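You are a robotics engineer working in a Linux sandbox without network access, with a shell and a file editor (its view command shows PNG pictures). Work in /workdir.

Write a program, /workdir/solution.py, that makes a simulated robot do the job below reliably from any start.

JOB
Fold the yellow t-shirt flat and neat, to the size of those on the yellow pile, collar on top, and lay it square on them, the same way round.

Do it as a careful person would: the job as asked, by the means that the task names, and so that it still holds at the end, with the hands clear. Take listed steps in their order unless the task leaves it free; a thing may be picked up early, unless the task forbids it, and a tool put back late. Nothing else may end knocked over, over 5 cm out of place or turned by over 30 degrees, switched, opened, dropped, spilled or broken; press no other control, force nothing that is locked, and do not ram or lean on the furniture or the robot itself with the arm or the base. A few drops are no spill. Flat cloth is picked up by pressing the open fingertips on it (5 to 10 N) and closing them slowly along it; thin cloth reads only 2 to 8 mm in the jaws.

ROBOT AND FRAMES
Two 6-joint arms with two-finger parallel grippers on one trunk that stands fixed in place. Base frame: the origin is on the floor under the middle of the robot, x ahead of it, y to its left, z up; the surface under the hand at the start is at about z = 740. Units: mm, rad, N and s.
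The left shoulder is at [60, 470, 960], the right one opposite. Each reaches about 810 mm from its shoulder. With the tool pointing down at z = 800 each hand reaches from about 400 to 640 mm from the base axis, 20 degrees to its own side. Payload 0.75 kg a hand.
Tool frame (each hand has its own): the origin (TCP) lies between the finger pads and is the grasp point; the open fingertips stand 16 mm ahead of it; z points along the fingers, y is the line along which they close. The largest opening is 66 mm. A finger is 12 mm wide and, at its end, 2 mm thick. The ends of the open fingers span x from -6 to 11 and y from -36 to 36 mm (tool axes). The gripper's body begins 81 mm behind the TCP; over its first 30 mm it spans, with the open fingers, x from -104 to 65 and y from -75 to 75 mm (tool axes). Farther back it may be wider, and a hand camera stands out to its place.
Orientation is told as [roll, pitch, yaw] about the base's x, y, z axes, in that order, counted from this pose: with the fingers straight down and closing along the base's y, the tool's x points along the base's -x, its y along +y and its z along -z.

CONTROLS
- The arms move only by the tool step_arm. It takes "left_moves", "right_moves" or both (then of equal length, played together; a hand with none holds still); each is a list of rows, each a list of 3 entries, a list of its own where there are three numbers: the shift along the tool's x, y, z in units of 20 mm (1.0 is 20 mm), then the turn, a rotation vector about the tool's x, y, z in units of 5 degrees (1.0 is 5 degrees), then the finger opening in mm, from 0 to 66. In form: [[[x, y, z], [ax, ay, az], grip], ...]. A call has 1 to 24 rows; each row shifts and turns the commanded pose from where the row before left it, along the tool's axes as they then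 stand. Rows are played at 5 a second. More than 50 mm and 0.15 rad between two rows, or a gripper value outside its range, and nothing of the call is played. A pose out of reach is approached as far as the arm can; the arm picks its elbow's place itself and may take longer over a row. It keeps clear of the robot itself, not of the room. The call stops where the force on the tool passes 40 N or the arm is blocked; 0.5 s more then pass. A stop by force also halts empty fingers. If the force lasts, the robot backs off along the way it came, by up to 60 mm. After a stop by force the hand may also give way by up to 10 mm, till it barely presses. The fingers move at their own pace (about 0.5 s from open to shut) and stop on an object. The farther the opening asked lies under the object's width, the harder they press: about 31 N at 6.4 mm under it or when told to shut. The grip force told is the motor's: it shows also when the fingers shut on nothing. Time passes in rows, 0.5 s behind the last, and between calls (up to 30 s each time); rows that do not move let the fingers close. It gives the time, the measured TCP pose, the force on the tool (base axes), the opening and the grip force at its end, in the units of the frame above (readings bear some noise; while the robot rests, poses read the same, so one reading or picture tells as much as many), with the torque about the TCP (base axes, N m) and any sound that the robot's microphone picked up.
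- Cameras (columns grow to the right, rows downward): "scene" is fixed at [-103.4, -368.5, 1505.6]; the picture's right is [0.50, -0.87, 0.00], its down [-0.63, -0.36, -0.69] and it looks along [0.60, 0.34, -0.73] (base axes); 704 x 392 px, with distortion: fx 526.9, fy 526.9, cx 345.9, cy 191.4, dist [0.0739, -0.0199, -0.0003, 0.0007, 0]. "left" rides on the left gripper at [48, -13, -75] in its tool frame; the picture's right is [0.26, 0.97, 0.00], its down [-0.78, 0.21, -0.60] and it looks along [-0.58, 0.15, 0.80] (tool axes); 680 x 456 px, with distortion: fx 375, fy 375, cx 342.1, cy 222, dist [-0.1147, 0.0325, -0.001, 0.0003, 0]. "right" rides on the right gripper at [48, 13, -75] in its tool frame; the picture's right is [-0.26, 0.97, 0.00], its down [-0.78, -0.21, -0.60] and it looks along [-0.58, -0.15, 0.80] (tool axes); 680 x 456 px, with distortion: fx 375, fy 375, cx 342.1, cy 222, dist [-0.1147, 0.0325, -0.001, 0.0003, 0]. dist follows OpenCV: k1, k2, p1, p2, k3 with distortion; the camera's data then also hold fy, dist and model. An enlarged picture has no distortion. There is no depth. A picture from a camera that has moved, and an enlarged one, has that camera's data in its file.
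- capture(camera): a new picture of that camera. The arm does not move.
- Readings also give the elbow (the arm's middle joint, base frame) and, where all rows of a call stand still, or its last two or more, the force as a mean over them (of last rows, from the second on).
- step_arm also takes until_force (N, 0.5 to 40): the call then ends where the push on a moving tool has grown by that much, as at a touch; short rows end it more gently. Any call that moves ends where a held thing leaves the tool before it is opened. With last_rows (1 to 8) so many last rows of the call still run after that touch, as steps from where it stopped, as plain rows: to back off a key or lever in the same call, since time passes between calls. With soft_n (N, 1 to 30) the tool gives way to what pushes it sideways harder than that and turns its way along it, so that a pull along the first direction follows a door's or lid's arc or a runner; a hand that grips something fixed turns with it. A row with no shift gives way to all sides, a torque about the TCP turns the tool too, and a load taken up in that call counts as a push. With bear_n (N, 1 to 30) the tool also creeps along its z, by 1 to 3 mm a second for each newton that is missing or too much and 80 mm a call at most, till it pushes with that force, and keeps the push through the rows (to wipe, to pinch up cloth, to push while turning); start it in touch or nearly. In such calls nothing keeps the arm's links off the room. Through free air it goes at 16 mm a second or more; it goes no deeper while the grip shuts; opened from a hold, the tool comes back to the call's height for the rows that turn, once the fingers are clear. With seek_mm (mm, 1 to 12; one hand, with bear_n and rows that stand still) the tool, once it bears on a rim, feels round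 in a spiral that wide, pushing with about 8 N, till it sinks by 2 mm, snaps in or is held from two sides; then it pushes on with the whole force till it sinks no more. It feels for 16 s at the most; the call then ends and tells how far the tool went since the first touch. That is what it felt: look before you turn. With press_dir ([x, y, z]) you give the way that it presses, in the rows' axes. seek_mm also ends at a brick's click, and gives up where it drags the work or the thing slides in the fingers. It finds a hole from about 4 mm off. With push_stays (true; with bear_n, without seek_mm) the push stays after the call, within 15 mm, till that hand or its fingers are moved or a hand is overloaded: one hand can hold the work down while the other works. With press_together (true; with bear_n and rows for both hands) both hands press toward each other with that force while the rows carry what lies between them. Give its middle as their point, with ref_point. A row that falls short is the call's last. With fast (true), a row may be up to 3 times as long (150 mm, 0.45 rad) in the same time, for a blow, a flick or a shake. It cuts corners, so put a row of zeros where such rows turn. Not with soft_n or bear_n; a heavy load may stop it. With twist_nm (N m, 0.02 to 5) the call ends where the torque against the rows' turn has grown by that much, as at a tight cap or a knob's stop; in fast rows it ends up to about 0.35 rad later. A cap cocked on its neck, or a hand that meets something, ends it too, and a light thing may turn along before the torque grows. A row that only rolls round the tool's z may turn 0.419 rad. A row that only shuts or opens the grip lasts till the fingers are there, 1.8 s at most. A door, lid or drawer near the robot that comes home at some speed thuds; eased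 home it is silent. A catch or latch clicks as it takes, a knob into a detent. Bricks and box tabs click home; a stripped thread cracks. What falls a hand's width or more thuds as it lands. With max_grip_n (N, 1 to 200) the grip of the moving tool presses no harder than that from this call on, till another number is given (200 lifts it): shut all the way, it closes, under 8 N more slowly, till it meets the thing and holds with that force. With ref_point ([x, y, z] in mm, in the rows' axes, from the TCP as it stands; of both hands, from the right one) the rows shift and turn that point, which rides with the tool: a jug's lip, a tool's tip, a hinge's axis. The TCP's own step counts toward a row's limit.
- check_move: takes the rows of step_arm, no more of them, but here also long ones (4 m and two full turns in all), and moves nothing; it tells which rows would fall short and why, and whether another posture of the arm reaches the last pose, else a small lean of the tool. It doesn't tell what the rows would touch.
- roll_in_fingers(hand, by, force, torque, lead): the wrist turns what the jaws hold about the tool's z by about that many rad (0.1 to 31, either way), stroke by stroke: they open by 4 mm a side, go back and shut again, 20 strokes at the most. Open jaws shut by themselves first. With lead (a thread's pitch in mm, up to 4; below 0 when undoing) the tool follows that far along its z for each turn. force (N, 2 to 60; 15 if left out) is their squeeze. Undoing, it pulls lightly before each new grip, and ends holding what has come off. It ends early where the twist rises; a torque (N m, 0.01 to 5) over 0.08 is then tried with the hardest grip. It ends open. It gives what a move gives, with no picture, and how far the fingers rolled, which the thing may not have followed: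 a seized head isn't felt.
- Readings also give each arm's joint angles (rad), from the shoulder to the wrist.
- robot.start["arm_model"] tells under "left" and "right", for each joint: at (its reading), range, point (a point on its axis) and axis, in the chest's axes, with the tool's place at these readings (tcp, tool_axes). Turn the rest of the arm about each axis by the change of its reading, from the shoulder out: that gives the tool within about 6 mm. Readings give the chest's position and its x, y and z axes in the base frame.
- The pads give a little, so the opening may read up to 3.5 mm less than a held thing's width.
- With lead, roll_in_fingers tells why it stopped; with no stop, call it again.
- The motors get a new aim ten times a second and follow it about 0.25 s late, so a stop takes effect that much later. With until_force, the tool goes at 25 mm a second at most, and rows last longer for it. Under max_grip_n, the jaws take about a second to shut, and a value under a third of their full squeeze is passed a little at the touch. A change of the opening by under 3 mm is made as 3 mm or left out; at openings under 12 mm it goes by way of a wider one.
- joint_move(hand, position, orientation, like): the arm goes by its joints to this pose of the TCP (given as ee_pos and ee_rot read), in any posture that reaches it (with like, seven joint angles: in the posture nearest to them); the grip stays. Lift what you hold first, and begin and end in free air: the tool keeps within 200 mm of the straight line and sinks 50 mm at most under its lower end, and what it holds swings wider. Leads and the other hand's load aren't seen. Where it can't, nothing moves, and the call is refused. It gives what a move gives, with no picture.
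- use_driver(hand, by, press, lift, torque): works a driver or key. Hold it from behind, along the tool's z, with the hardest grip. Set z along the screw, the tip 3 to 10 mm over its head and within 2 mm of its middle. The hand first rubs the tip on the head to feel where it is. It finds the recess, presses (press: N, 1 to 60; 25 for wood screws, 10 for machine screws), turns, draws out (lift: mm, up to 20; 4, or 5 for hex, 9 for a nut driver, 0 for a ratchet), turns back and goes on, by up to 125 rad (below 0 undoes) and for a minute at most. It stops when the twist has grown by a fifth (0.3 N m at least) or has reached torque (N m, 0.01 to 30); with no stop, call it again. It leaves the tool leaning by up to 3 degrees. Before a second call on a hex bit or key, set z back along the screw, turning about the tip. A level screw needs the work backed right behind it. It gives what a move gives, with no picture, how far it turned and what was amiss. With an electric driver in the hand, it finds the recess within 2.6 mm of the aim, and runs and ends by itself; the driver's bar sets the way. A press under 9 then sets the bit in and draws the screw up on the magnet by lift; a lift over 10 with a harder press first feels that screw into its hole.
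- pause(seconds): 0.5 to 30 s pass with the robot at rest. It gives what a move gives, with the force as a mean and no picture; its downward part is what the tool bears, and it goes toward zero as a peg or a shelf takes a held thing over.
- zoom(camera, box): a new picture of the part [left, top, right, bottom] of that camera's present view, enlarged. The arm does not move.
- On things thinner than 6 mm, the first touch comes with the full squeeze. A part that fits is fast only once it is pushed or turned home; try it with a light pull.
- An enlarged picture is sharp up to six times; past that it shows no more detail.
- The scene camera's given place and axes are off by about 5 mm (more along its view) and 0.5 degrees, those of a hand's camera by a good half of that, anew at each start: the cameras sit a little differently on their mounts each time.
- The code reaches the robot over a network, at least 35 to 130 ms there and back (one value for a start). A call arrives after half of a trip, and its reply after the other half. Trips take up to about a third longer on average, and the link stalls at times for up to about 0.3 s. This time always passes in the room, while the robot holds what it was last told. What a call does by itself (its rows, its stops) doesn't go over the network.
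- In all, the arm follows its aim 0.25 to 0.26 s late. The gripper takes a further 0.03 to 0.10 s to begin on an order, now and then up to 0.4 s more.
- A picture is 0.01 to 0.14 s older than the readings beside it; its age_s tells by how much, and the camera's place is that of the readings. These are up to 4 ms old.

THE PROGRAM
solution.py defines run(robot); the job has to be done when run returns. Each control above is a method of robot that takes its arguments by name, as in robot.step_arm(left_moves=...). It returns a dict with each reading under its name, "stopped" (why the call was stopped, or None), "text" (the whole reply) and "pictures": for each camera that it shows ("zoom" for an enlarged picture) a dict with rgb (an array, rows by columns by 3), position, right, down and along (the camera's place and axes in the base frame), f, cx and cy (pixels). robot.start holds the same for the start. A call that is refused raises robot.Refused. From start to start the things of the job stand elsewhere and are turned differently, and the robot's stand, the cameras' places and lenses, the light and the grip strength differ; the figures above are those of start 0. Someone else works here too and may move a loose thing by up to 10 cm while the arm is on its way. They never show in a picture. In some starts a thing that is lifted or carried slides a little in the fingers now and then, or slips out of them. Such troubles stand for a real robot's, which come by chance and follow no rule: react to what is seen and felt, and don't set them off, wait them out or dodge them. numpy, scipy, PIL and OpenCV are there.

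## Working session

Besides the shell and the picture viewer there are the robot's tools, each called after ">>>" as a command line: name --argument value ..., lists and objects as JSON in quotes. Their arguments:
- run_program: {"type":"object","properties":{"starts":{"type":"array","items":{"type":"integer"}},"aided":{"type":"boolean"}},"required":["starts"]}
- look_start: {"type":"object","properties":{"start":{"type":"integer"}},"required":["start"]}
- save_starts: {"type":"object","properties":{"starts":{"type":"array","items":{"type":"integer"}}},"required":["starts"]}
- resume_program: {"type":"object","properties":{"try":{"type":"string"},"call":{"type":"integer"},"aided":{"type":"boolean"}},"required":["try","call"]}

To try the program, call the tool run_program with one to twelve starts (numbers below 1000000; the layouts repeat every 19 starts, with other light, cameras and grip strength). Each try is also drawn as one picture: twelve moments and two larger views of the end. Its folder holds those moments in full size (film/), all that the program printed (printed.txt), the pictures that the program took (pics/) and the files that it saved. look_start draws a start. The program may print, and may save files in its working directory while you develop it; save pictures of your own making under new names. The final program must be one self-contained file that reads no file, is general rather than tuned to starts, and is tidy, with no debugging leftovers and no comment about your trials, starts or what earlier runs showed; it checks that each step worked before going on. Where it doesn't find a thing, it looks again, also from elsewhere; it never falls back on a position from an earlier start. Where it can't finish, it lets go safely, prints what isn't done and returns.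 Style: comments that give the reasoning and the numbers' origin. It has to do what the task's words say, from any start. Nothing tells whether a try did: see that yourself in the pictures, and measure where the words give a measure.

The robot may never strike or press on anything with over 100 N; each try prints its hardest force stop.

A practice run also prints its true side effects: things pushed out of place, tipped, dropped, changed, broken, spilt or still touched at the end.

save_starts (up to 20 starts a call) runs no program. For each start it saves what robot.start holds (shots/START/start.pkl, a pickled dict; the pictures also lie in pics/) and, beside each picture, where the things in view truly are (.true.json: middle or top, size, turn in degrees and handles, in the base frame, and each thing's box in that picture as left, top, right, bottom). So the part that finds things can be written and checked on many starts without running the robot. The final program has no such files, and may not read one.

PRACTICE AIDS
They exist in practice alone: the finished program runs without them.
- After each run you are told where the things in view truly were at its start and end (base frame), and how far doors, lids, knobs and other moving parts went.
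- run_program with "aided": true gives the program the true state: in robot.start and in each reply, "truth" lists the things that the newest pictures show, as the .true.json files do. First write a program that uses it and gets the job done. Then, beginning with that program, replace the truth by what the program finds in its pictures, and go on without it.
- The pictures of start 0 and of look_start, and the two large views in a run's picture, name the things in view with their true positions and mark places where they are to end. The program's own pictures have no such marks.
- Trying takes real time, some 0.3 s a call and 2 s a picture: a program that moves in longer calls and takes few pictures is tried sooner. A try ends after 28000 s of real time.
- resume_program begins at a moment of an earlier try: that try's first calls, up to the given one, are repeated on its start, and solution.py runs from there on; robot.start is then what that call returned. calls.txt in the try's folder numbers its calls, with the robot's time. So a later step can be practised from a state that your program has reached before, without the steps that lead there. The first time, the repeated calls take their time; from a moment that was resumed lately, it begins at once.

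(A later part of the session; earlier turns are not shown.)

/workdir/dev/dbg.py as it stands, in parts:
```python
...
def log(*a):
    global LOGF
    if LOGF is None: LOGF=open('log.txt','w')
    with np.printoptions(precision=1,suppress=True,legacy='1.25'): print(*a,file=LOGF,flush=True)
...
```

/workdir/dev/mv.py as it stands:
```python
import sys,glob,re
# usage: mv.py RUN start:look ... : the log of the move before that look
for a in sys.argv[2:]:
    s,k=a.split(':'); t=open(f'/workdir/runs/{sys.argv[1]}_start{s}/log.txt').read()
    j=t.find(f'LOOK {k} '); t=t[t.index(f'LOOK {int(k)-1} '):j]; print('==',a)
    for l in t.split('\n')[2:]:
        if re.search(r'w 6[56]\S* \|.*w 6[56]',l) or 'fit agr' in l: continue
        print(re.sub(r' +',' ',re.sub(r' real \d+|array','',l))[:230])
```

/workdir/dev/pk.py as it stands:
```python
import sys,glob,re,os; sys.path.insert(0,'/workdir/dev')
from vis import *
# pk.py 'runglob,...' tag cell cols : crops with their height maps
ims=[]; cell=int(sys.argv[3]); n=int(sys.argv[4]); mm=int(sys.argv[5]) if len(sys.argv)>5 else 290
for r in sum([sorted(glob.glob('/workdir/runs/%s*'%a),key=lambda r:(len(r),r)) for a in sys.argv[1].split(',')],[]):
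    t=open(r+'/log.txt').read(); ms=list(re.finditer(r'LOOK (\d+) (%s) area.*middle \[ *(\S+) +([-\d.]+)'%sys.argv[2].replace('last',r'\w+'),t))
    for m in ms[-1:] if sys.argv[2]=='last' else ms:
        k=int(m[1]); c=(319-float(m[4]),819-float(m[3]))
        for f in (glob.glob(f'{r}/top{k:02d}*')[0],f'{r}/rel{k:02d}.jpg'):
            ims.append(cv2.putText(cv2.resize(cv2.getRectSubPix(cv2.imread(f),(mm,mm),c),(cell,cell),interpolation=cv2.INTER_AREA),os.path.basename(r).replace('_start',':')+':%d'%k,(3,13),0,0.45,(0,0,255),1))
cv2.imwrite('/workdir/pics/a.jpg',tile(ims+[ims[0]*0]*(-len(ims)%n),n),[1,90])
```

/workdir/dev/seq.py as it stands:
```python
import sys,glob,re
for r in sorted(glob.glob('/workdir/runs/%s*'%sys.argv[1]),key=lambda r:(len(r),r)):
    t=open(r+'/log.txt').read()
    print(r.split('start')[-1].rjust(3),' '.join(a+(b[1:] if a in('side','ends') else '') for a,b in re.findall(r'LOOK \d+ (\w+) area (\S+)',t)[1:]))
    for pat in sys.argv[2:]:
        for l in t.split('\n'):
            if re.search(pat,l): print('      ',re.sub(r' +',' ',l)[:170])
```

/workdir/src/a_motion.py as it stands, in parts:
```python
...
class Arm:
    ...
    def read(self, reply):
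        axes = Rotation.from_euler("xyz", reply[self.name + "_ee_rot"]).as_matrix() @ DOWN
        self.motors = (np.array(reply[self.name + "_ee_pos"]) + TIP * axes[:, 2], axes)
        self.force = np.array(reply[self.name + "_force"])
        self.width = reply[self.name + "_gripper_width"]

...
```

>>> run_program --starts '[1,2,3,5,7,8,9,10,11,15,16,18]' --aided true

```text
start 1: the program ran to its end; ended at 532 s after 386 calls; force stops 0; side effects: none; picture: runs/047_start1/film.png
truly, at the start (base frame, mm): yellow t-shirt middle [435.0, -70.0, 762.0], its own corners (two of the hem, then the upper outer ends) [[385.0, -95.0, 743.0], [439.0, -64.0, 742.0], [469.0, -131.0, 741.0], [389.0, 44.0, 741.0]], the middle of its top edge [480.0, -34.0, 742.0], 22% lying open; folded yellow t-shirt middle [511.0, -392.0, 771.0], turned -117.0 degrees; folded yellow t-shirt middle [504.0, -394.0, 750.0], turned -120.0 degrees
truly, at the end (base frame, mm): yellow t-shirt middle [479.0, -56.0, 756.0], its own corners (two of the hem, then the upper outer ends) [[370.0, -99.0, 750.0], [296.0, 112.0, 746.0], [496.0, -118.0, 751.0], [504.0, -107.0, 741.0]], the middle of its top edge [586.0, -173.0, 755.0], 35% lying open
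truly, parts that move: fourth bench drawer slides from 0 (shut) to 360 (open) mm: 0 at the start, 0 to 0 on the way, 0 at the end
Looking again: the right hand missed the cloth.
Going back: the packet does not lie face up.
GiveUp('the shirt does not lie neatly folded on the pile')

start 2: the program ran to its end; ended at 343 s after 258 calls; force stops 0; side effects: none; picture: runs/047_start2/film.png
truly, at the start (base frame, mm): yellow t-shirt middle [464.0, -106.0, 762.0], its own corners (two of the hem, then the upper outer ends) [[418.0, -136.0, 743.0], [467.0, -100.0, 742.0], [505.0, -163.0, 741.0], [404.0, 2.0, 742.0]], the middle of its top edge [505.0, -65.0, 742.0], 22% lying open; folded yellow t-shirt middle [388.0, -379.0, 771.0], turned -84.0 degrees
truly, at the end (base frame, mm): yellow t-shirt middle [375.0, -385.0, 794.0], its own corners (two of the hem, then the upper outer ends) [[480.0, -329.0, 792.0], [485.0, -388.0, 788.0], [404.0, -337.0, 803.0], [363.0, -384.0, 791.0]], the middle of its top edge [472.0, -384.0, 793.0], 28% lying open; folded yellow t-shirt middle [388.0, -379.0, 771.0], turned -84.0 degrees; folded yellow t-shirt middle [390.0, -384.0, 750.0], turned -86.0 degrees
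truly, parts that move: fourth bench drawer slides from 0 (shut) to 360 (open) mm: 0 at the start, 0 to 0 on the way, 0 at the end

start 3: the program ran to its end; ended at 528 s after 355 calls; force stops 0; side effects: none; picture: runs/047_start3/film.png
truly, at the start (base frame, mm): yellow t-shirt middle [363.0, -165.0, 762.0], its own corners (two of the hem, then the upper outer ends) [[325.0, -205.0, 743.0], [365.0, -158.0, 742.0], [417.0, -210.0, 741.0], [280.0, -75.0, 742.0]], the middle of its top edge [393.0, -115.0, 742.0], 22% lying open; folded yellow t-shirt middle [459.0, -454.0, 771.0], turned -123.0 degrees; folded yellow t-shirt middle [452.0, -456.0, 750.0], turned -126.0 degrees
truly, at the end (base frame, mm): yellow t-shirt middle [520.0, 0.0, 753.0], its own corners (two of the hem, then the upper outer ends) [[630.0, 36.0, 750.0], [605.0, -8.0, 751.0], [574.0, 25.0, 748.0], [525.0, -14.0, 758.0]], the middle of its top edge [625.0, -3.0, 746.0], 26% lying open; folded yellow t-shirt middle [460.0, -461.0, 771.0], turned -123.0 degrees; folded yellow t-shirt middle [452.0, -457.0, 750.0], turned -126.0 degrees; carton leaflet middle [739.0, 500.0, 1001.0], turned -90.0 degrees
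truly, parts that move: fourth bench drawer slides from 0 (shut) to 360 (open) mm: 0 at the start, 0 to 0 on the way, 0 at the end
Going back: the packet has lost its shape.
GiveUp('the shirt does not lie neatly folded on the pile')

start 5: the program ran to its end; ended at 361 s after 281 calls; force stops 0; side effects: none; picture: runs/047_start5/film.png
truly, at the start (base frame, mm): yellow t-shirt middle [458.0, -106.0, 762.0], its own corners (two of the hem, then the upper outer ends) [[420.0, -146.0, 743.0], [460.0, -99.0, 742.0], [512.0, -152.0, 741.0], [375.0, -15.0, 742.0]], the middle of its top edge [488.0, -57.0, 742.0], 22% lying open; folded yellow t-shirt middle [522.0, -367.0, 771.0], turned -103.0 degrees; folded yellow t-shirt middle [518.0, -378.0, 750.0], turned -106.0 degrees
truly, at the end (base frame, mm): yellow t-shirt middle [503.0, -367.0, 794.0], its own corners (two of the hem, then the upper outer ends) [[614.0, -286.0, 770.0], [589.0, -428.0, 788.0], [543.0, -321.0, 800.0], [482.0, -348.0, 791.0]], the middle of its top edge [607.0, -390.0, 786.0], 27% lying open; folded yellow t-shirt middle [527.0, -377.0, 771.0], turned -103.0 degrees; folded yellow t-shirt middle [519.0, -379.0, 750.0], turned -106.0 degrees

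start 7: the program ran to its end; ended at 332 s after 268 calls; force stops 0; side effects: none; picture: runs/047_start7/film.png
truly, at the start (base frame, mm): yellow t-shirt middle [384.0, -96.0, 762.0], its own corners (two of the hem, then the upper outer ends) [[337.0, -125.0, 743.0], [387.0, -90.0, 742.0], [424.0, -154.0, 741.0], [327.0, 13.0, 742.0]], the middle of its top edge [425.0, -56.0, 742.0], 22% lying open; folded yellow t-shirt middle [462.0, -498.0, 771.0], turned -109.0 degrees; folded yellow t-shirt middle [457.0, -504.0, 750.0], turned -112.0 degrees
truly, at the end (base frame, mm): yellow t-shirt middle [452.0, -492.0, 795.0], its own corners (two of the hem, then the upper outer ends) [[560.0, -475.0, 792.0], [532.0, -563.0, 789.0], [494.0, -468.0, 797.0], [447.0, -495.0, 786.0]], the middle of its top edge [543.0, -542.0, 789.0], 28% lying open; folded yellow t-shirt middle [463.0, -500.0, 771.0], turned -109.0 degrees; folded yellow t-shirt middle [457.0, -504.0, 750.0], turned -112.0 degrees
truly, parts that move: fourth bench drawer slides from 0 (shut) to 360 (open) mm: 0 at the start, 0 to 0 on the way, 0 at the end

start 8: the program ran to its end; ended at 373 s after 286 calls; force stops 0; side effects: none; picture: runs/047_start8/film.png
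truly, at the start (base frame, mm): yellow t-shirt middle [367.0, -153.0, 762.0], its own corners (two of the hem, then the upper outer ends) [[312.0, -158.0, 743.0], [373.0, -149.0, 742.0], [377.0, -223.0, 741.0], [365.0, -30.0, 742.0]], the middle of its top edge [422.0, -136.0, 742.0], 22% lying open; folded yellow t-shirt middle [360.0, -464.0, 771.0], turned -116.0 degrees; folded yellow t-shirt middle [353.0, -466.0, 750.0], turned -119.0 degrees
truly, at the end (base frame, mm): yellow t-shirt middle [347.0, -453.0, 793.0], its own corners (two of the hem, then the upper outer ends) [[457.0, -448.0, 791.0], [425.0, -527.0, 789.0], [396.0, -434.0, 805.0], [356.0, -450.0, 797.0]], the middle of its top edge [431.0, -511.0, 788.0], 28% lying open; folded yellow t-shirt middle [360.0, -464.0, 771.0], turned -116.0 degrees; folded yellow t-shirt middle [353.0, -466.0, 750.0], turned -119.0 degrees; carton leaflet middle [739.0, 500.0, 1001.0], turned -90.0 degrees
truly, parts that move: fourth bench drawer slides from 0 (shut) to 360 (open) mm: 0 at the start, 0 to 0 on the way, 0 at the end

start 9: the program ran to its end; ended at 368 s after 281 calls; force stops 0; side effects: none; picture: runs/047_start9/film.png
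truly, at the start (base frame, mm): yellow t-shirt middle [301.0, -127.0, 762.0], its own corners (two of the hem, then the upper outer ends) [[256.0, -160.0, 743.0], [304.0, -120.0, 742.0], [345.0, -181.0, 741.0], [234.0, -23.0, 742.0]], the middle of its top edge [339.0, -83.0, 742.0], 22% lying open; folded yellow t-shirt middle [369.0, -387.0, 771.0], turned -79.0 degrees
truly, at the end (base frame, mm): yellow t-shirt middle [356.0, -386.0, 794.0], its own corners (two of the hem, then the upper outer ends) [[434.0, -293.0, 793.0], [457.0, -380.0, 787.0], [372.0, -366.0, 789.0], [327.0, -375.0, 787.0]], the middle of its top edge [459.0, -385.0, 808.0], 29% lying open; folded yellow t-shirt middle [369.0, -387.0, 771.0], turned -79.0 degrees; folded yellow t-shirt middle [371.0, -389.0, 750.0], turned -81.0 degrees; carton leaflet middle [689.0, 550.0, 1001.0], turned -90.0 degrees
truly, parts that move: fourth bench drawer slides from 0 (shut) to 360 (open) mm: 0 at the start, 0 to 0 on the way, 0 at the end

start 10: the program ran to its end; ended at 328 s after 253 calls; force stops 0; side effects: none; picture: runs/047_start10/film.png
truly, at the start (base frame, mm): yellow t-shirt middle [323.0, -136.0, 762.0], its own corners (two of the hem, then the upper outer ends) [[267.0, -139.0, 743.0], [329.0, -132.0, 742.0], [330.0, -206.0, 741.0], [325.0, -13.0, 742.0]], the middle of its top edge [378.0, -121.0, 742.0], 22% lying open; folded yellow t-shirt middle [334.0, -489.0, 771.0], turned -85.0 degrees; folded yellow t-shirt middle [336.0, -495.0, 750.0], turned -88.0 degrees
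truly, at the end (base frame, mm): yellow t-shirt middle [319.0, -484.0, 794.0], its own corners (two of the hem, then the upper outer ends) [[416.0, -412.0, 793.0], [432.0, -495.0, 789.0], [340.0, -445.0, 794.0], [294.0, -490.0, 786.0]], the middle of its top edge [427.0, -480.0, 789.0], 28% lying open; folded yellow t-shirt middle [335.0, -489.0, 771.0], turned -85.0 degrees; folded yellow t-shirt middle [336.0, -495.0, 750.0], turned -88.0 degrees; carton leaflet middle [689.0, 550.0, 1001.0], turned -90.0 degrees
truly, parts that move: fourth bench drawer slides from 0 (shut) to 360 (open) mm: 0 at the start, 0 to 0 on the way, 0 at the end

start 11: the program ran to its end; ended at 429 s after 325 calls; force stops 1, the hardest at 40 N; side effects: none; picture: runs/047_start11/film.png
truly, at the start (base frame, mm): yellow t-shirt middle [335.0, -106.0, 762.0], its own corners (two of the hem, then the upper outer ends) [[298.0, -147.0, 743.0], [336.0, -99.0, 742.0], [390.0, -149.0, 741.0], [248.0, -18.0, 741.0]], the middle of its top edge [362.0, -55.0, 742.0], 21% lying open; folded yellow t-shirt middle [341.0, -536.0, 771.0], turned -81.0 degrees; folded yellow t-shirt middle [343.0, -539.0, 750.0], turned -84.0 degrees
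truly, at the end (base frame, mm): yellow t-shirt middle [320.0, -540.0, 794.0], its own corners (two of the hem, then the upper outer ends) [[404.0, -465.0, 790.0], [409.0, -549.0, 788.0], [357.0, -486.0, 799.0], [322.0, -529.0, 786.0]], the middle of its top edge [430.0, -541.0, 783.0], 28% lying open; folded yellow t-shirt middle [342.0, -536.0, 771.0], turned -81.0 degrees; folded yellow t-shirt middle [343.0, -539.0, 750.0], turned -84.0 degrees
truly, parts that move: fourth bench drawer slides from 0 (shut) to 360 (open) mm: 0 at the start, 0 to 0 on the way, 0 at the end
Looking again: stopped in row 3 (right hand): the force on the tool passed its limit at 40 N (the readings are from after the stop); the commanded pose is now the measured one.

start 15: the program ran to its end; ended at 373 s after 297 calls; force stops 0; side effects: none; picture: runs/047_start15/film.png
truly, at the start (base frame, mm): yellow t-shirt middle [464.0, -120.0, 762.0], its own corners (two of the hem, then the upper outer ends) [[413.0, -142.0, 743.0], [469.0, -115.0, 742.0], [495.0, -183.0, 741.0], [425.0, -4.0, 742.0]], the middle of its top edge [511.0, -87.0, 742.0], 22% lying open; folded yellow t-shirt middle [484.0, -454.0, 771.0], turned -99.0 degrees; folded yellow t-shirt middle [481.0, -468.0, 750.0], turned -102.0 degrees
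truly, at the end (base frame, mm): yellow t-shirt middle [473.0, -456.0, 792.0], its own corners (two of the hem, then the upper outer ends) [[574.0, -422.0, 791.0], [553.0, -487.0, 787.0], [518.0, -430.0, 795.0], [511.0, -459.0, 786.0]], the middle of its top edge [569.0, -496.0, 798.0], 29% lying open; folded yellow t-shirt middle [485.0, -454.0, 771.0], turned -99.0 degrees; folded yellow t-shirt middle [481.0, -468.0, 750.0], turned -102.0 degrees
truly, parts that move: fourth bench drawer slides from 0 (shut) to 360 (open) mm: 0 at the start, 0 to 0 on the way, 0 at the end

start 16: the program ran to its end; ended at 332 s after 264 calls; force stops 0; side effects: none; picture: runs/047_start16/film.png
truly, at the start (base frame, mm): yellow t-shirt middle [316.0, -34.0, 762.0], its own corners (two of the hem, then the upper outer ends) [[268.0, -60.0, 743.0], [320.0, -28.0, 742.0], [353.0, -94.0, 741.0], [265.0, 78.0, 742.0]], the middle of its top edge [360.0, 4.0, 742.0], 22% lying open; folded yellow t-shirt middle [408.0, -484.0, 771.0], turned -86.0 degrees; folded yellow t-shirt middle [410.0, -490.0, 750.0], turned -88.0 degrees
truly, at the end (base frame, mm): yellow t-shirt middle [384.0, -490.0, 793.0], its own corners (two of the hem, then the upper outer ends) [[475.0, -415.0, 792.0], [483.0, -496.0, 788.0], [416.0, -459.0, 797.0], [367.0, -479.0, 786.0]], the middle of its top edge [496.0, -495.0, 793.0], 29% lying open; folded yellow t-shirt middle [408.0, -484.0, 771.0], turned -86.0 degrees; folded yellow t-shirt middle [410.0, -490.0, 750.0], turned -88.0 degrees
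truly, parts that move: fourth bench drawer slides from 0 (shut) to 360 (open) mm: 0 at the start, 0 to 0 on the way, 0 at the end

start 18: the program ran to its end; ended at 511 s after 357 calls; force stops 0; side effects: none; picture: runs/047_start18/film.png
truly, at the start (base frame, mm): yellow t-shirt middle [465.0, -30.0, 762.0], its own corners (two of the hem, then the upper outer ends) [[410.0, -31.0, 743.0], [472.0, -27.0, 742.0], [471.0, -100.0, 741.0], [472.0, 93.0, 742.0]], the middle of its top edge [522.0, -17.0, 742.0], 22% lying open; folded yellow t-shirt middle [503.0, -366.0, 771.0], turned -78.0 degrees; folded yellow t-shirt middle [505.0, -368.0, 750.0], turned -80.0 degrees
truly, at the end (base frame, mm): yellow t-shirt middle [482.0, -378.0, 793.0], its own corners (two of the hem, then the upper outer ends) [[570.0, -330.0, 790.0], [583.0, -387.0, 798.0], [508.0, -363.0, 792.0], [487.0, -378.0, 788.0]], the middle of its top edge [590.0, -378.0, 795.0], 28% lying open; folded yellow t-shirt middle [503.0, -366.0, 771.0], turned -78.0 degrees; folded yellow t-shirt middle [505.0, -368.0, 750.0], turned -80.0 degrees
truly, parts that move: fourth bench drawer slides from 0 (shut) to 360 (open) mm: 0 at the start, 0 to 0 on the way, 0 at the end
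GiveUp('the shirt does not lie neatly folded on the pile')
```

```bash
cd /workdir; python3 dev/seq.py 047 | cut -c1-200; python3 dev/pk.py 047 last 320 6 330
```

```text
  1 drag endsX ends.59 side.98 first strip turned half slid towed drag ends.43 ends.80 side.90 side.91 side.93
  2 drag ends.62 side.99 first strip turned half slid towed squared
  3 drag ends.63 side.98 side.95 first strip turned half slid towed drag ends.57 side.01 first strip turned
  5 drag ends.60 side.95 side.94 first strip turned half slid towed squared
  7 drag ends.61 side.99 first strip turned half slid towed squared
  8 drag ends.62 side.96 side.95 first strip turned half slid towed squared
  9 drag ends.61 side.97 side.97 first strip turned half slid towed squared
 10 drag ends.63 side.96 first strip turned half slid towed squared
 11 drag ends.62 side.93 sideX side.91 side.94 first strip turned half slid towed squared
 15 drag ends.62 side.97 first strip turned half slid towed squared squared
 16 drag ends.59 side.99 first strip turned half slid towed squared
 18 drag ends.58 side.97 side.92 side.86 drag ends.63 drag ends.62 side.91 side.98 first strip turned half slid
```

View /workdir/pics/a.jpg

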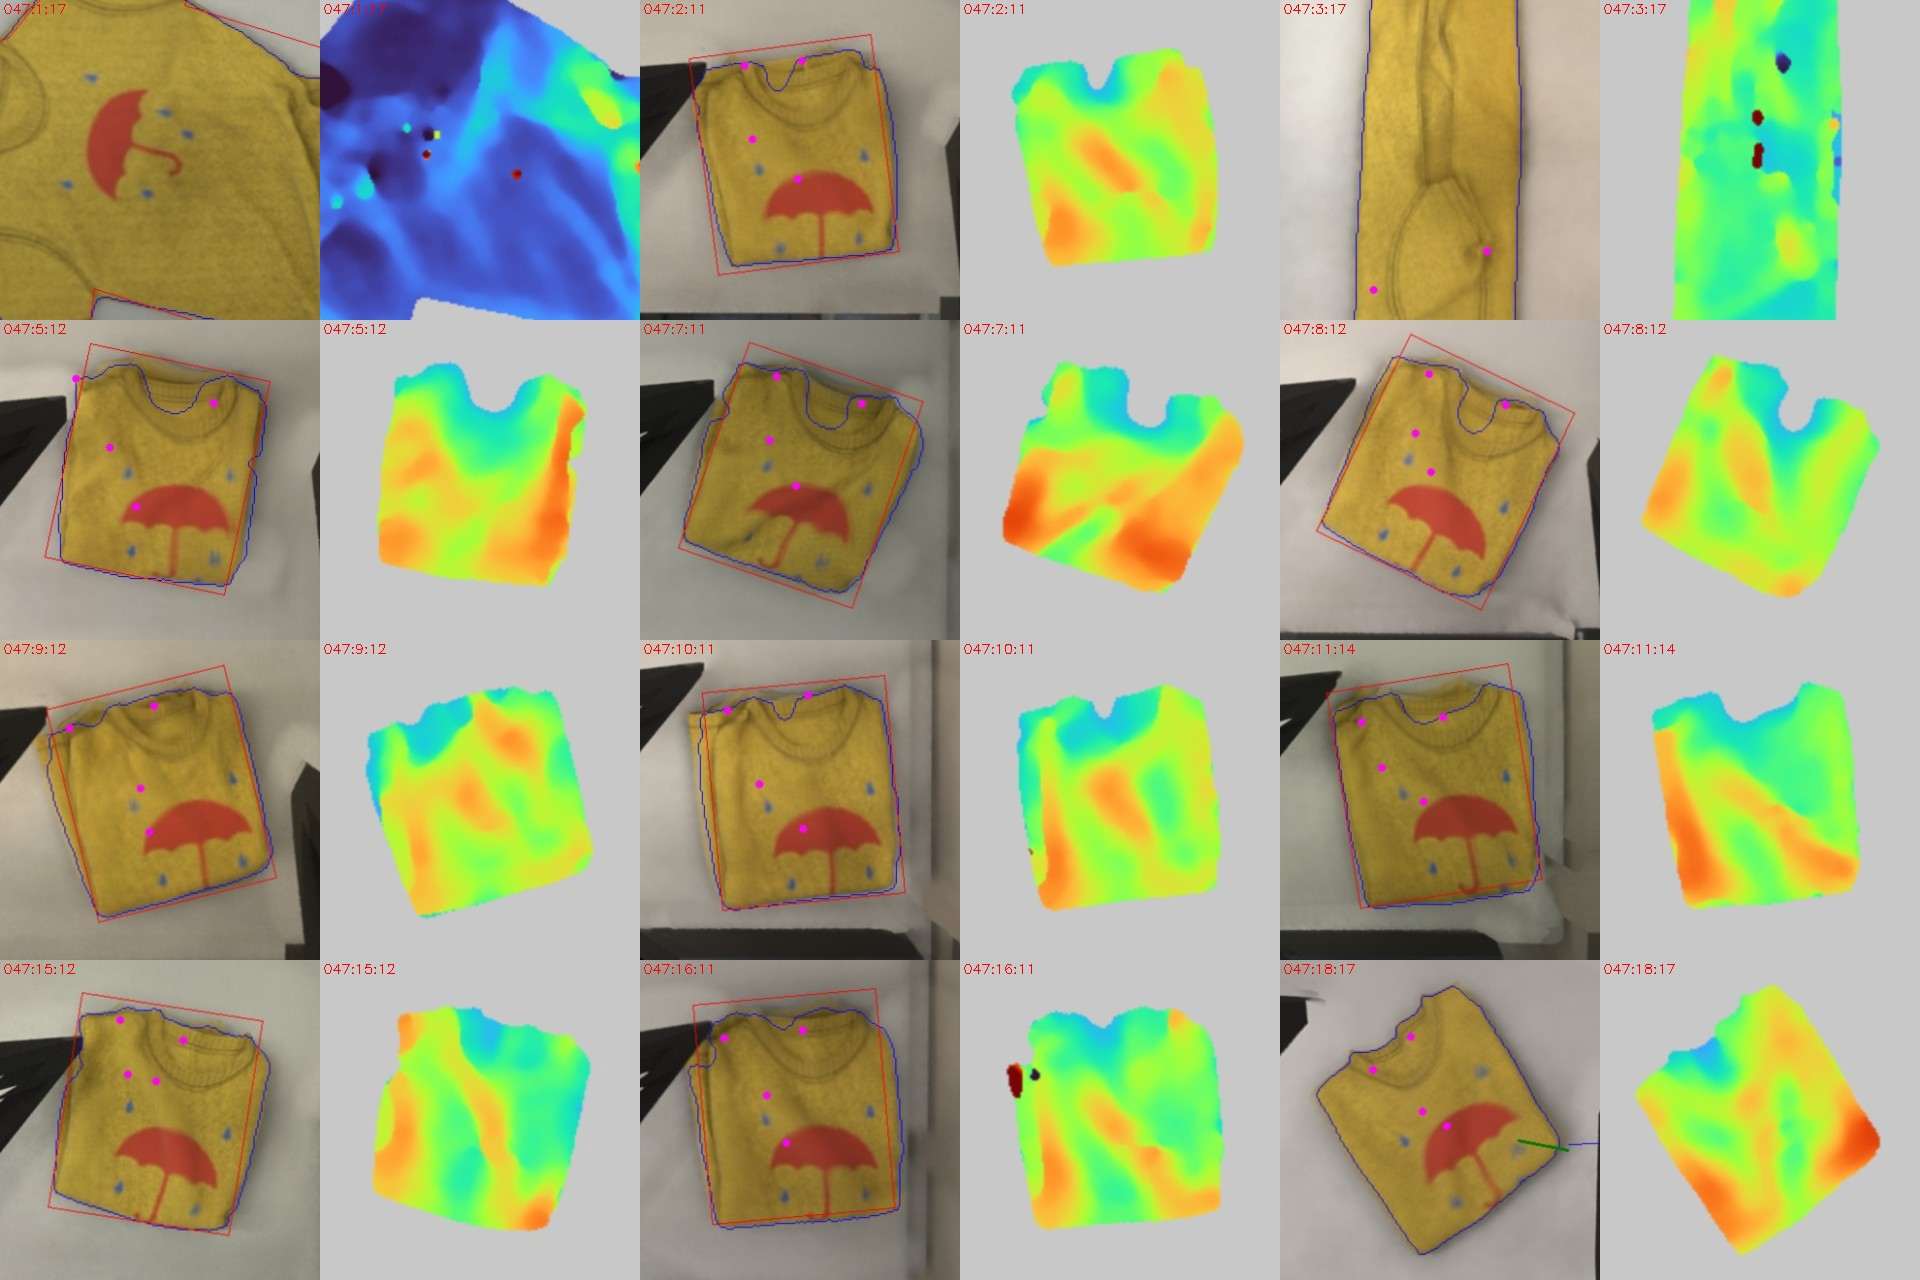

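```bash
cd /workdir && cat > dev/rect.py <<'E'
import sys,glob,re
for r in sorted(glob.glob('/workdir/runs/%s*'%sys.argv[1]),key=lambda r:(len(r),r)):
    t=open(r+'/log.txt').read(); o=[]
    for seg in t.split('LOOK ')[1:]:
        m=re.search(r'RECT.*?\[.*?\].*?\[(.*?)\] bulges \[(.*?)\] fill (\S+) lump (\S+) print ?(\[.*\])?',seg)
        f=lambda s:[int(round(float(x))) for x in s.strip('[]').split()]
        if m: o.append('%s %dx%d b%d l%d'%(seg.split()[1][:3],*f(m[1]),max(f(m[2])),f(m[4])[0])+(' p%d,%d'%tuple(f(m[5])) if m[5] else '')+''.join(' c%d'%f(c)[0] for c in re.findall(r'STACK.*corners (\S+)',seg)))
    print(r.split('start')[-1].rjust(3),' | '.join(o))
E
python3 dev/rect.py 047; python3 dev/pk.py 047 half 320 6 330
```

```text
  1 str 436x186 b4 l10 | tur 438x177 b9 l10 | hal 222x198 b2 l10 p-143,-16 | sli 220x196 b2 l11 p-146,-20
  2 str 439x176 b5 l7 | tur 442x174 b6 l9 | hal 215x182 b2 l7 p-146,-12 | sli 215x185 b2 l7 p-146,-12 | tow 213x201 b3 l8 p-152,-17 c12 | squ 214x202 b5 l9 p-151,-15 c12
  3 str 438x183 b8 l9 | tur 438x173 b4 l9 | hal 218x200 b8 l11 p-153,-10 | sli 215x207 b7 l11 p-154,-18 | str 452x174 b17 l7 | tur 454x170 b15 l9
  5 str 434x184 b9 l12 | tur 436x185 b11 l18 | hal 219x195 b2 l13 p-142,-14 | sli 218x191 b2 l12 p-146,-22 | tow 221x205 b4 l13 p-146,-24 c28 | squ 221x202 b3 l10 p-146,-23 c19
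  7 str 438x187 b10 l10 | tur 439x177 b6 l10 | hal 220x188 b3 l14 p-145,-10 | sli 219x197 b5 l14 p-148,-11 | tow 217x213 b7 l12 p-141,-19 c24 | squ 216x218 b7 l12 p-141,-17 c18
  8 str 435x182 b8 l7 | tur 432x181 b10 l6 | hal 219x189 b4 l10 p-143,-11 | sli 220x194 b2 l8 p-145,-13 | tow 218x203 b3 l9 p-152,-21 c20 | squ 216x201 b3 l8 p-147,-19 c12
  9 str 441x182 b4 l9 | tur 444x176 b5 l24 | hal 220x200 b3 l14 p-144,-20 | sli 215x207 b4 l6 p-142,-20 | tow 212x210 b2 l7 p-149,-29 c36 | squ 211x211 b3 l8 p-145,-28 c18
 10 str 437x180 b5 l10 | tur 442x175 b4 l10 | hal 222x190 b4 l9 p-148,-20 | sli 225x190 b3 l11 p-152,-19 | tow 224x201 b7 l9 p-159,-25 c31 | squ 217x202 b3 l10 p-152,-24 c14
 11 str 431x187 b10 l6 | tur 434x183 b9 l7 | hal 227x193 b5 l14 p-139,-18 | sli 227x197 b5 l12 p-144,-22 | tow 221x202 b2 l12 p-144,-27 c20 | squ 225x201 b4 l15 p-143,-23 c13
 15 str 436x190 b8 l8 | tur 439x184 b5 l7 | hal 224x208 b5 l11 p-149,-13 | sli 220x203 b3 l11 p-145,-16 | tow 219x204 b4 l13 p-149,-23 c24 | squ 220x208 b4 l12 p-149,-22 c24 | squ 218x206 b5 l12 p-148,-21 c22
 16 str 438x181 b3 l10 | tur 439x173 b5 l11 | hal 224x203 b4 l10 p-144,-14 | sli 226x204 b2 l10 p-148,-18 | tow 222x215 b4 l11 p-155,-27 c19 | squ 226x215 b5 l12 p-155,-25 c17
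 18 str 441x189 b8 l6 | tur 447x188 b8 l7 | hal 222x193 b3 l10 p-145,-6 | sli 224x198 b4 l10 p-145,-8
```

View /workdir/pics/a.jpg

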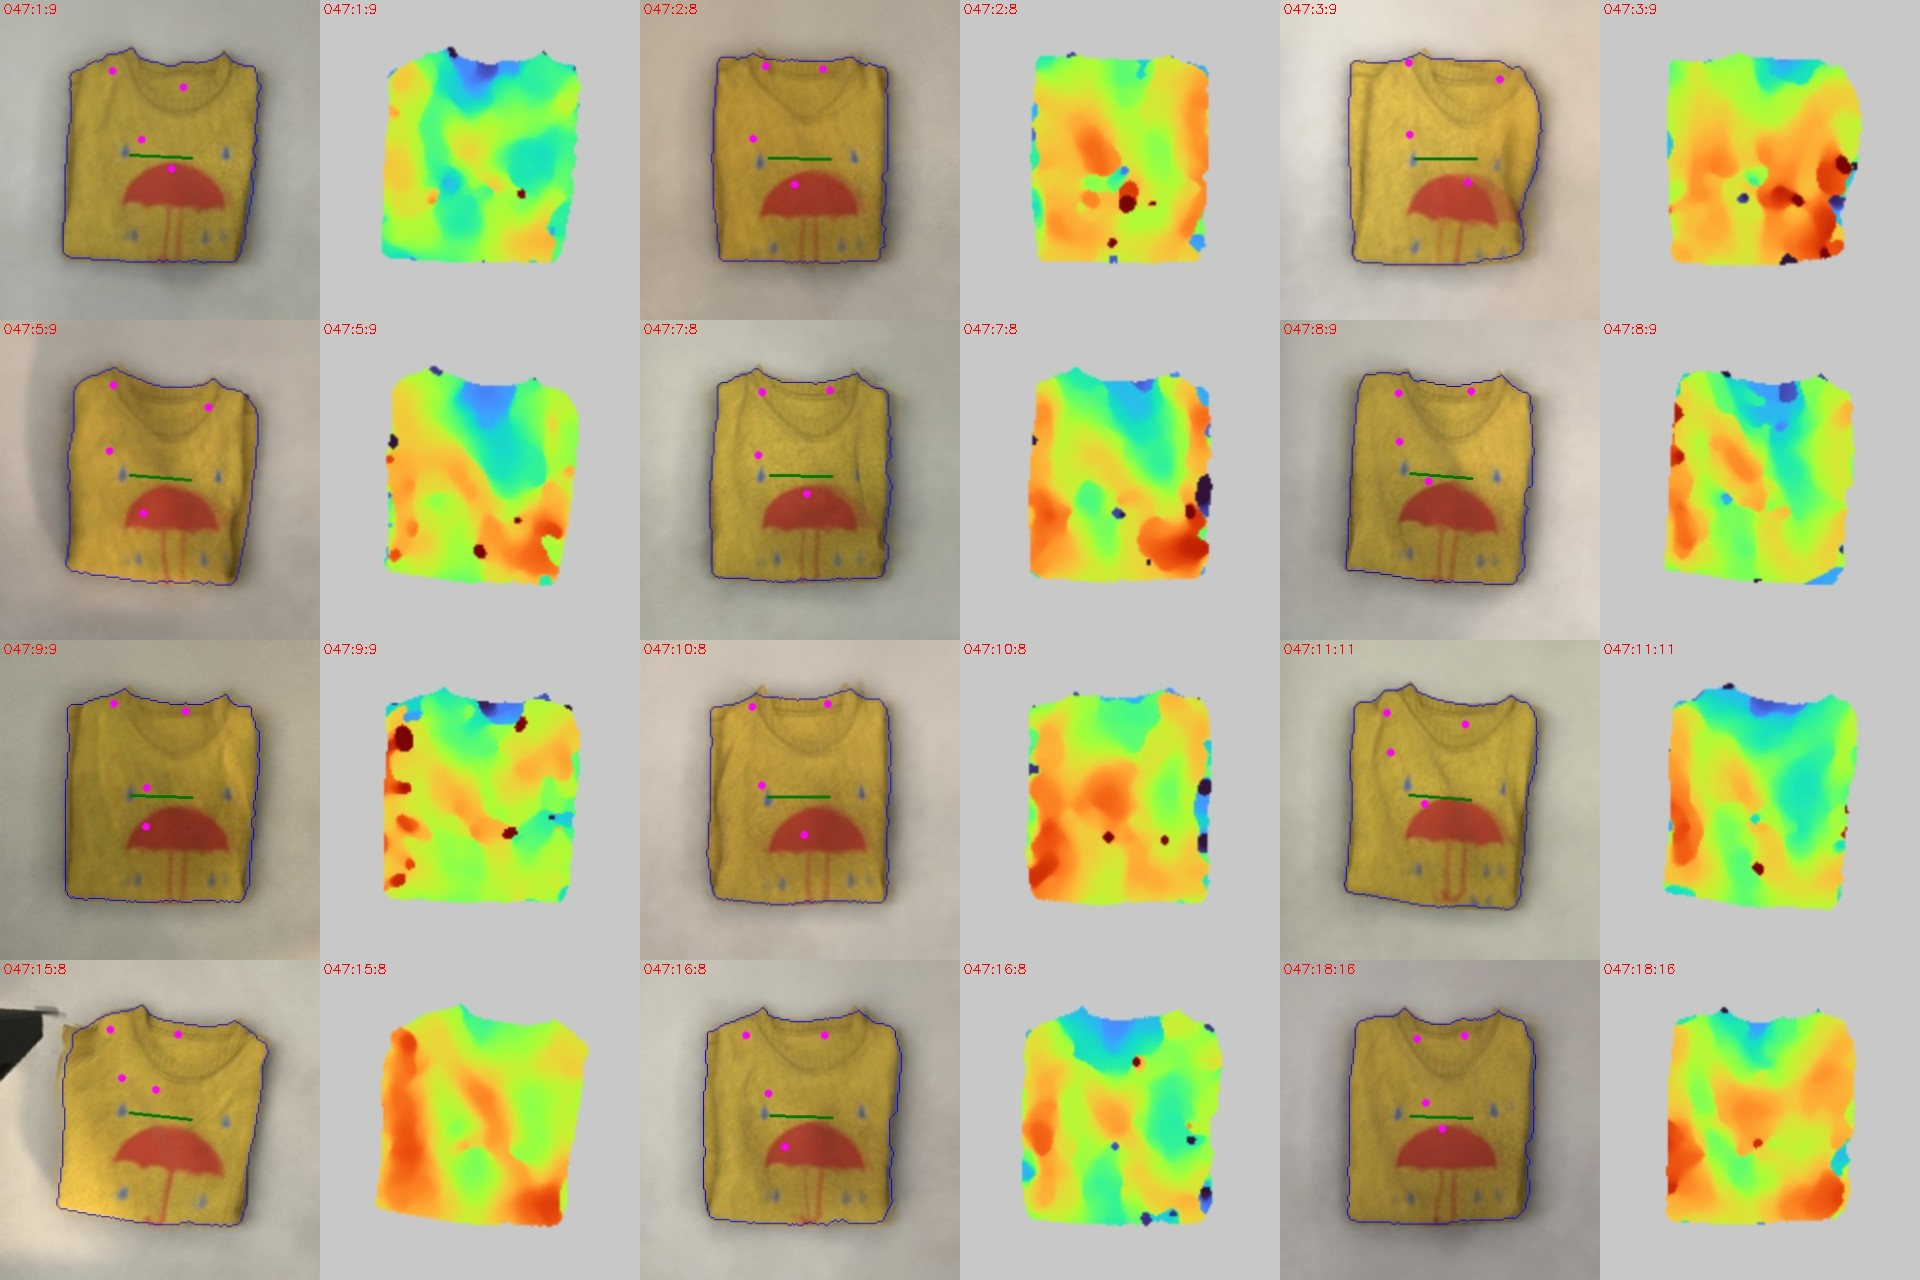

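```bash
cd /workdir && python3 dev/mv.py 047 1:11 3:11 5:11 7:10 11:5 | grep -vE "RECT|PILE|DID|plan cost" | sed 's/| l at[^|]*w 6[56][^|]*//' | cut -c1-170; python3 dev/pk.py 047_start3,047_start5,047_start7,047_start1 'slid|towed' 320 4 400; python3 -c "
import cv2; m=cv2.imread('/workdir/pics/a.jpg'); cv2.imwrite('/workdir/pics/a.jpg',m[:1280])"
```

```text
== 1:11
MOVE [('r', ([ 459.4, -191.6]), -115.0)]
 #241 rows 10 t 299.9 | r at [ 459 -192 830] err [0 0 4] F [-6 -4 1] w 52.1
 #242 rows 2 t 300.9 | r at [ 464 -189 778] err [4 3 7] F [2 1 2] w 52.1
 #244 rows 3 t 302.3 | r at [ 459 -192 747] err [4 2 8] F [0 0 3] w 52.1
 #245 rows 1 t 303.0 | r at [ 459 -192 745] err [4 2 8] F [0 0 3] w 52.1
 #246 rows 1 t 303.8 | r at [ 459 -192 743] err [4 2 9] F [-3 -2 6] w 51.8
 #247 rows 1 t 304.5 | r at [ 459 -192 741] err [ 4 3 10] F [-4 -3 8] w 51.8
 #248 rows 8 t 306.7 | r at [ 461 -188 742] err [6 7 8] F [5 5 6] w 7.1
 #249 rows 2 t 308.2 | r at [ 455 -193 753] err [-4 -2 -8] F [-1 0 -4] w 4.3
 #250 rows 24 t 313.6 | r at [ 527 -463 807] err [-9 29 16] F [-8 1 2] w 4.3
 #251 rows 2 t 314.5 | r at [ 535 -486 793] err [-2 6 2] F [-8 1 0] w 4.3
 #252 rows 1 t 315.3 | r at [ 537 -490 792] err [-1 8 1] F [-8 1 1] w 4.3
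 #253 rows 7 t 317.3 | r at [ 535 -494 891] err [ -3 4 -15] F [ 0 0 -4] w 30.1

== 3:11
MOVE [('r', ([ 424. , -257.5]), -122.0)]
 #222 rows 11 t 322.0 | r at [ 421 -259 829] err [-3 -2 3] F [-5 -3 1] w 51.8
 #223 rows 2 t 323.1 | r at [ 427 -257 778] err [3 1 7] F [0 0 3] w 51.8
 #225 rows 3 t 324.6 | r at [ 426 -257 749] err [ 5 2 10] F [-4 -2 11] w 51.4
 #226 rows 8 t 326.9 | r at [ 426 -257 746] err [5 1 5] F [1 0 5] w 3.3
 #227 rows 2 t 327.9 | r at [ 419 -260 753] err [-5 -3 -8] F [ 0 0 -4] w 3.3
 #228 rows 24 t 333.4 | r at [ 466 -528 816] err [ 0 31 17] F [-4 1 2] w 3.3
 #229 rows 2 t 334.6 | r at [ 465 -553 799] err [-2 6 1] F [-6 1 2] w 3.3
 #230 rows 1 t 335.4 | r at [ 467 -559 799] err [-1 6 0] F [-7 2 1] w 3.3
 #231 rows 7 t 337.5 | r at [ 465 -561 902] err [ -3 3 -12] F [ 2 1 -4] w 30.3

== 5:11
MOVE [('r', ([ 418.6, -202.8]), -106.0)]
 #235 rows 10 t 313.4 | r at [ 417 -198 829] err [-2 4 3] F [0 0 2] w 51.5
 #236 rows 2 t 314.4 | r at [ 418 -197 776] err [0 5 5] F [1 2 2] w 51.5
 #238 rows 3 t 315.7 | r at [ 419 -202 747] err [0 6 6] F [ 0 -1 4] w 51.5
 #239 rows 1 t 316.5 | r at [ 419 -202 745] err [0 6 7] F [-2 -2 7] w 51.5
 #240 rows 8 t 318.7 | r at [ 418 -200 745] err [-1 8 5] F [0 1 6] w 7.0
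 #241 rows 2 t 319.8 | r at [ 411 -203 752] err [-7 -1 -9] F [ 0 1 -5] w 6.7
 #242 rows 24 t 325.1 | r at [ 565 -448 793] err [-7 10 -1] F [-9 1 2] w 6.7
 #243 rows 1 t 325.9 | r at [ 573 -457 792] err [-6 11 -1] F [-10 0 1] w 6.7
 #244 rows 7 t 327.9 | r at [ 574 -463 891] err [ -5 5 -17] F [ 2 0 -4] w 29.8

== 7:10
MOVE [('r', ([ 369. , -312.4]), -109.0)]
 #219 rows 10 t 283.2 | r at [ 376 -310 833] err [7 2 7] F [1 1 3] w 51.7
 #220 rows 2 t 284.1 | r at [ 378 -309 779] err [9 4 8] F [2 0 2] w 51.7
 #222 rows 3 t 285.6 | r at [ 369 -312 746] err [9 4 8] F [1 0 7] w 51.3
 #223 rows 1 t 286.3 | r at [ 370 -312 745] err [10 4 10] F [-1 0 12] w 50.9
 #224 rows 8 t 288.5 | r at [ 371 -308 745] err [11 8 8] F [2 3 8] w 6.8
 #225 rows 2 t 289.4 | r at [ 369 -311 758] err [ 0 1 -3] F [-1 1 -5] w 6.1
 #226 rows 24 t 294.8 | r at [ 490 -563 812] err [-10 32 16] F [-7 1 2] w 6.1
 #227 rows 2 t 295.7 | r at [ 503 -587 796] err [4 8 0] F [-8 2 1] w 6.1
 #228 rows 1 t 296.5 | r at [ 501 -595 796] err [6 8 1] F [1 1 1] w 6.1
 #229 rows 7 t 298.4 | r at [ 497 -595 898] err [ 0 2 -12] F [ 0 -1 -4] w 30.0

== 11:5
 NOT fold_first_side the far hem corner or shoulder is out of place
 flanks [0.77, 0.3, 0.3]
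MOVE [('l', ([244.4, 107.5]), 62.0), ('r', ([ 249.9, -224.7]), 121.0)]
 #110 rows 9 t 144.0 | l at [246 104 827] err [ 2 -3 7] F [ 0 -1 2] w 33.8 | r at [ 254 -223 825] err [4 1 5] F [1 0 2] w 33.8
 #111 rows 2 t 144.9 | l at [247 103 773] err [ 2 -4 7] F [ 1 -2 2] w 33.8 | r at [ 253 -223 771] err [4 2 6] F [1 1 3] w 33.8
 #113 rows 3 t 146.3 | l at [245 106 740] err [ 3 -5 8] F [ 0 -2 6] w 33.8 | r at [ 251 -225 740] err [4 1 5] F [1 1 4] w 33.8
 #114 rows 1 t 147.1 | l at [245 106 740] err [ 3 -6 10] F [-1 0 10] w 34.2 | r at [ 250 -226 739] err [4 1 7] F [-1 -3 14] w 33.8
 #115 rows 8 t 148.2 | l at [247 107 740] err [ 5 -4 8] F [-1 1 3] w 15.6 | r at [ 250 -226 739] err [4 1 5] F [-2 -2 -1] w 13.7
 > stops so far: 1, the hardest at 40 N
 > stopped in row 3 (right hand): the force on the tool passed its limit at 40 N (the readings are from after the stop); the commanded pose is now the measured one
 #116 rows 7 t 150.2 | l at [249 108 845] err [ -3 3 -10] F [-1 0 -5] w 30.4 | r at [ 252 -227 846] err [-3 -4 -8] F [ 1 0 -4] w 30.4
 > stops so far: 1, the hardest at 40 N
INTERRUPTED hang_by_side stopped in row 3 (right hand): the force on the tool passed its limit at 40 N (the readings are from after the stop); the commanded pose is now t
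 > stops so far: 1, the hardest at 40 N
 > stops so far: 1, the hardest at 40 N
 > stops so far: 1, the hardest at 40 N
 > stops so far: 1, the hardest at 40 N
 > stops so far: 1, the hardest at 40 N
 > stops so far: 1, the hardest at 40 N
```

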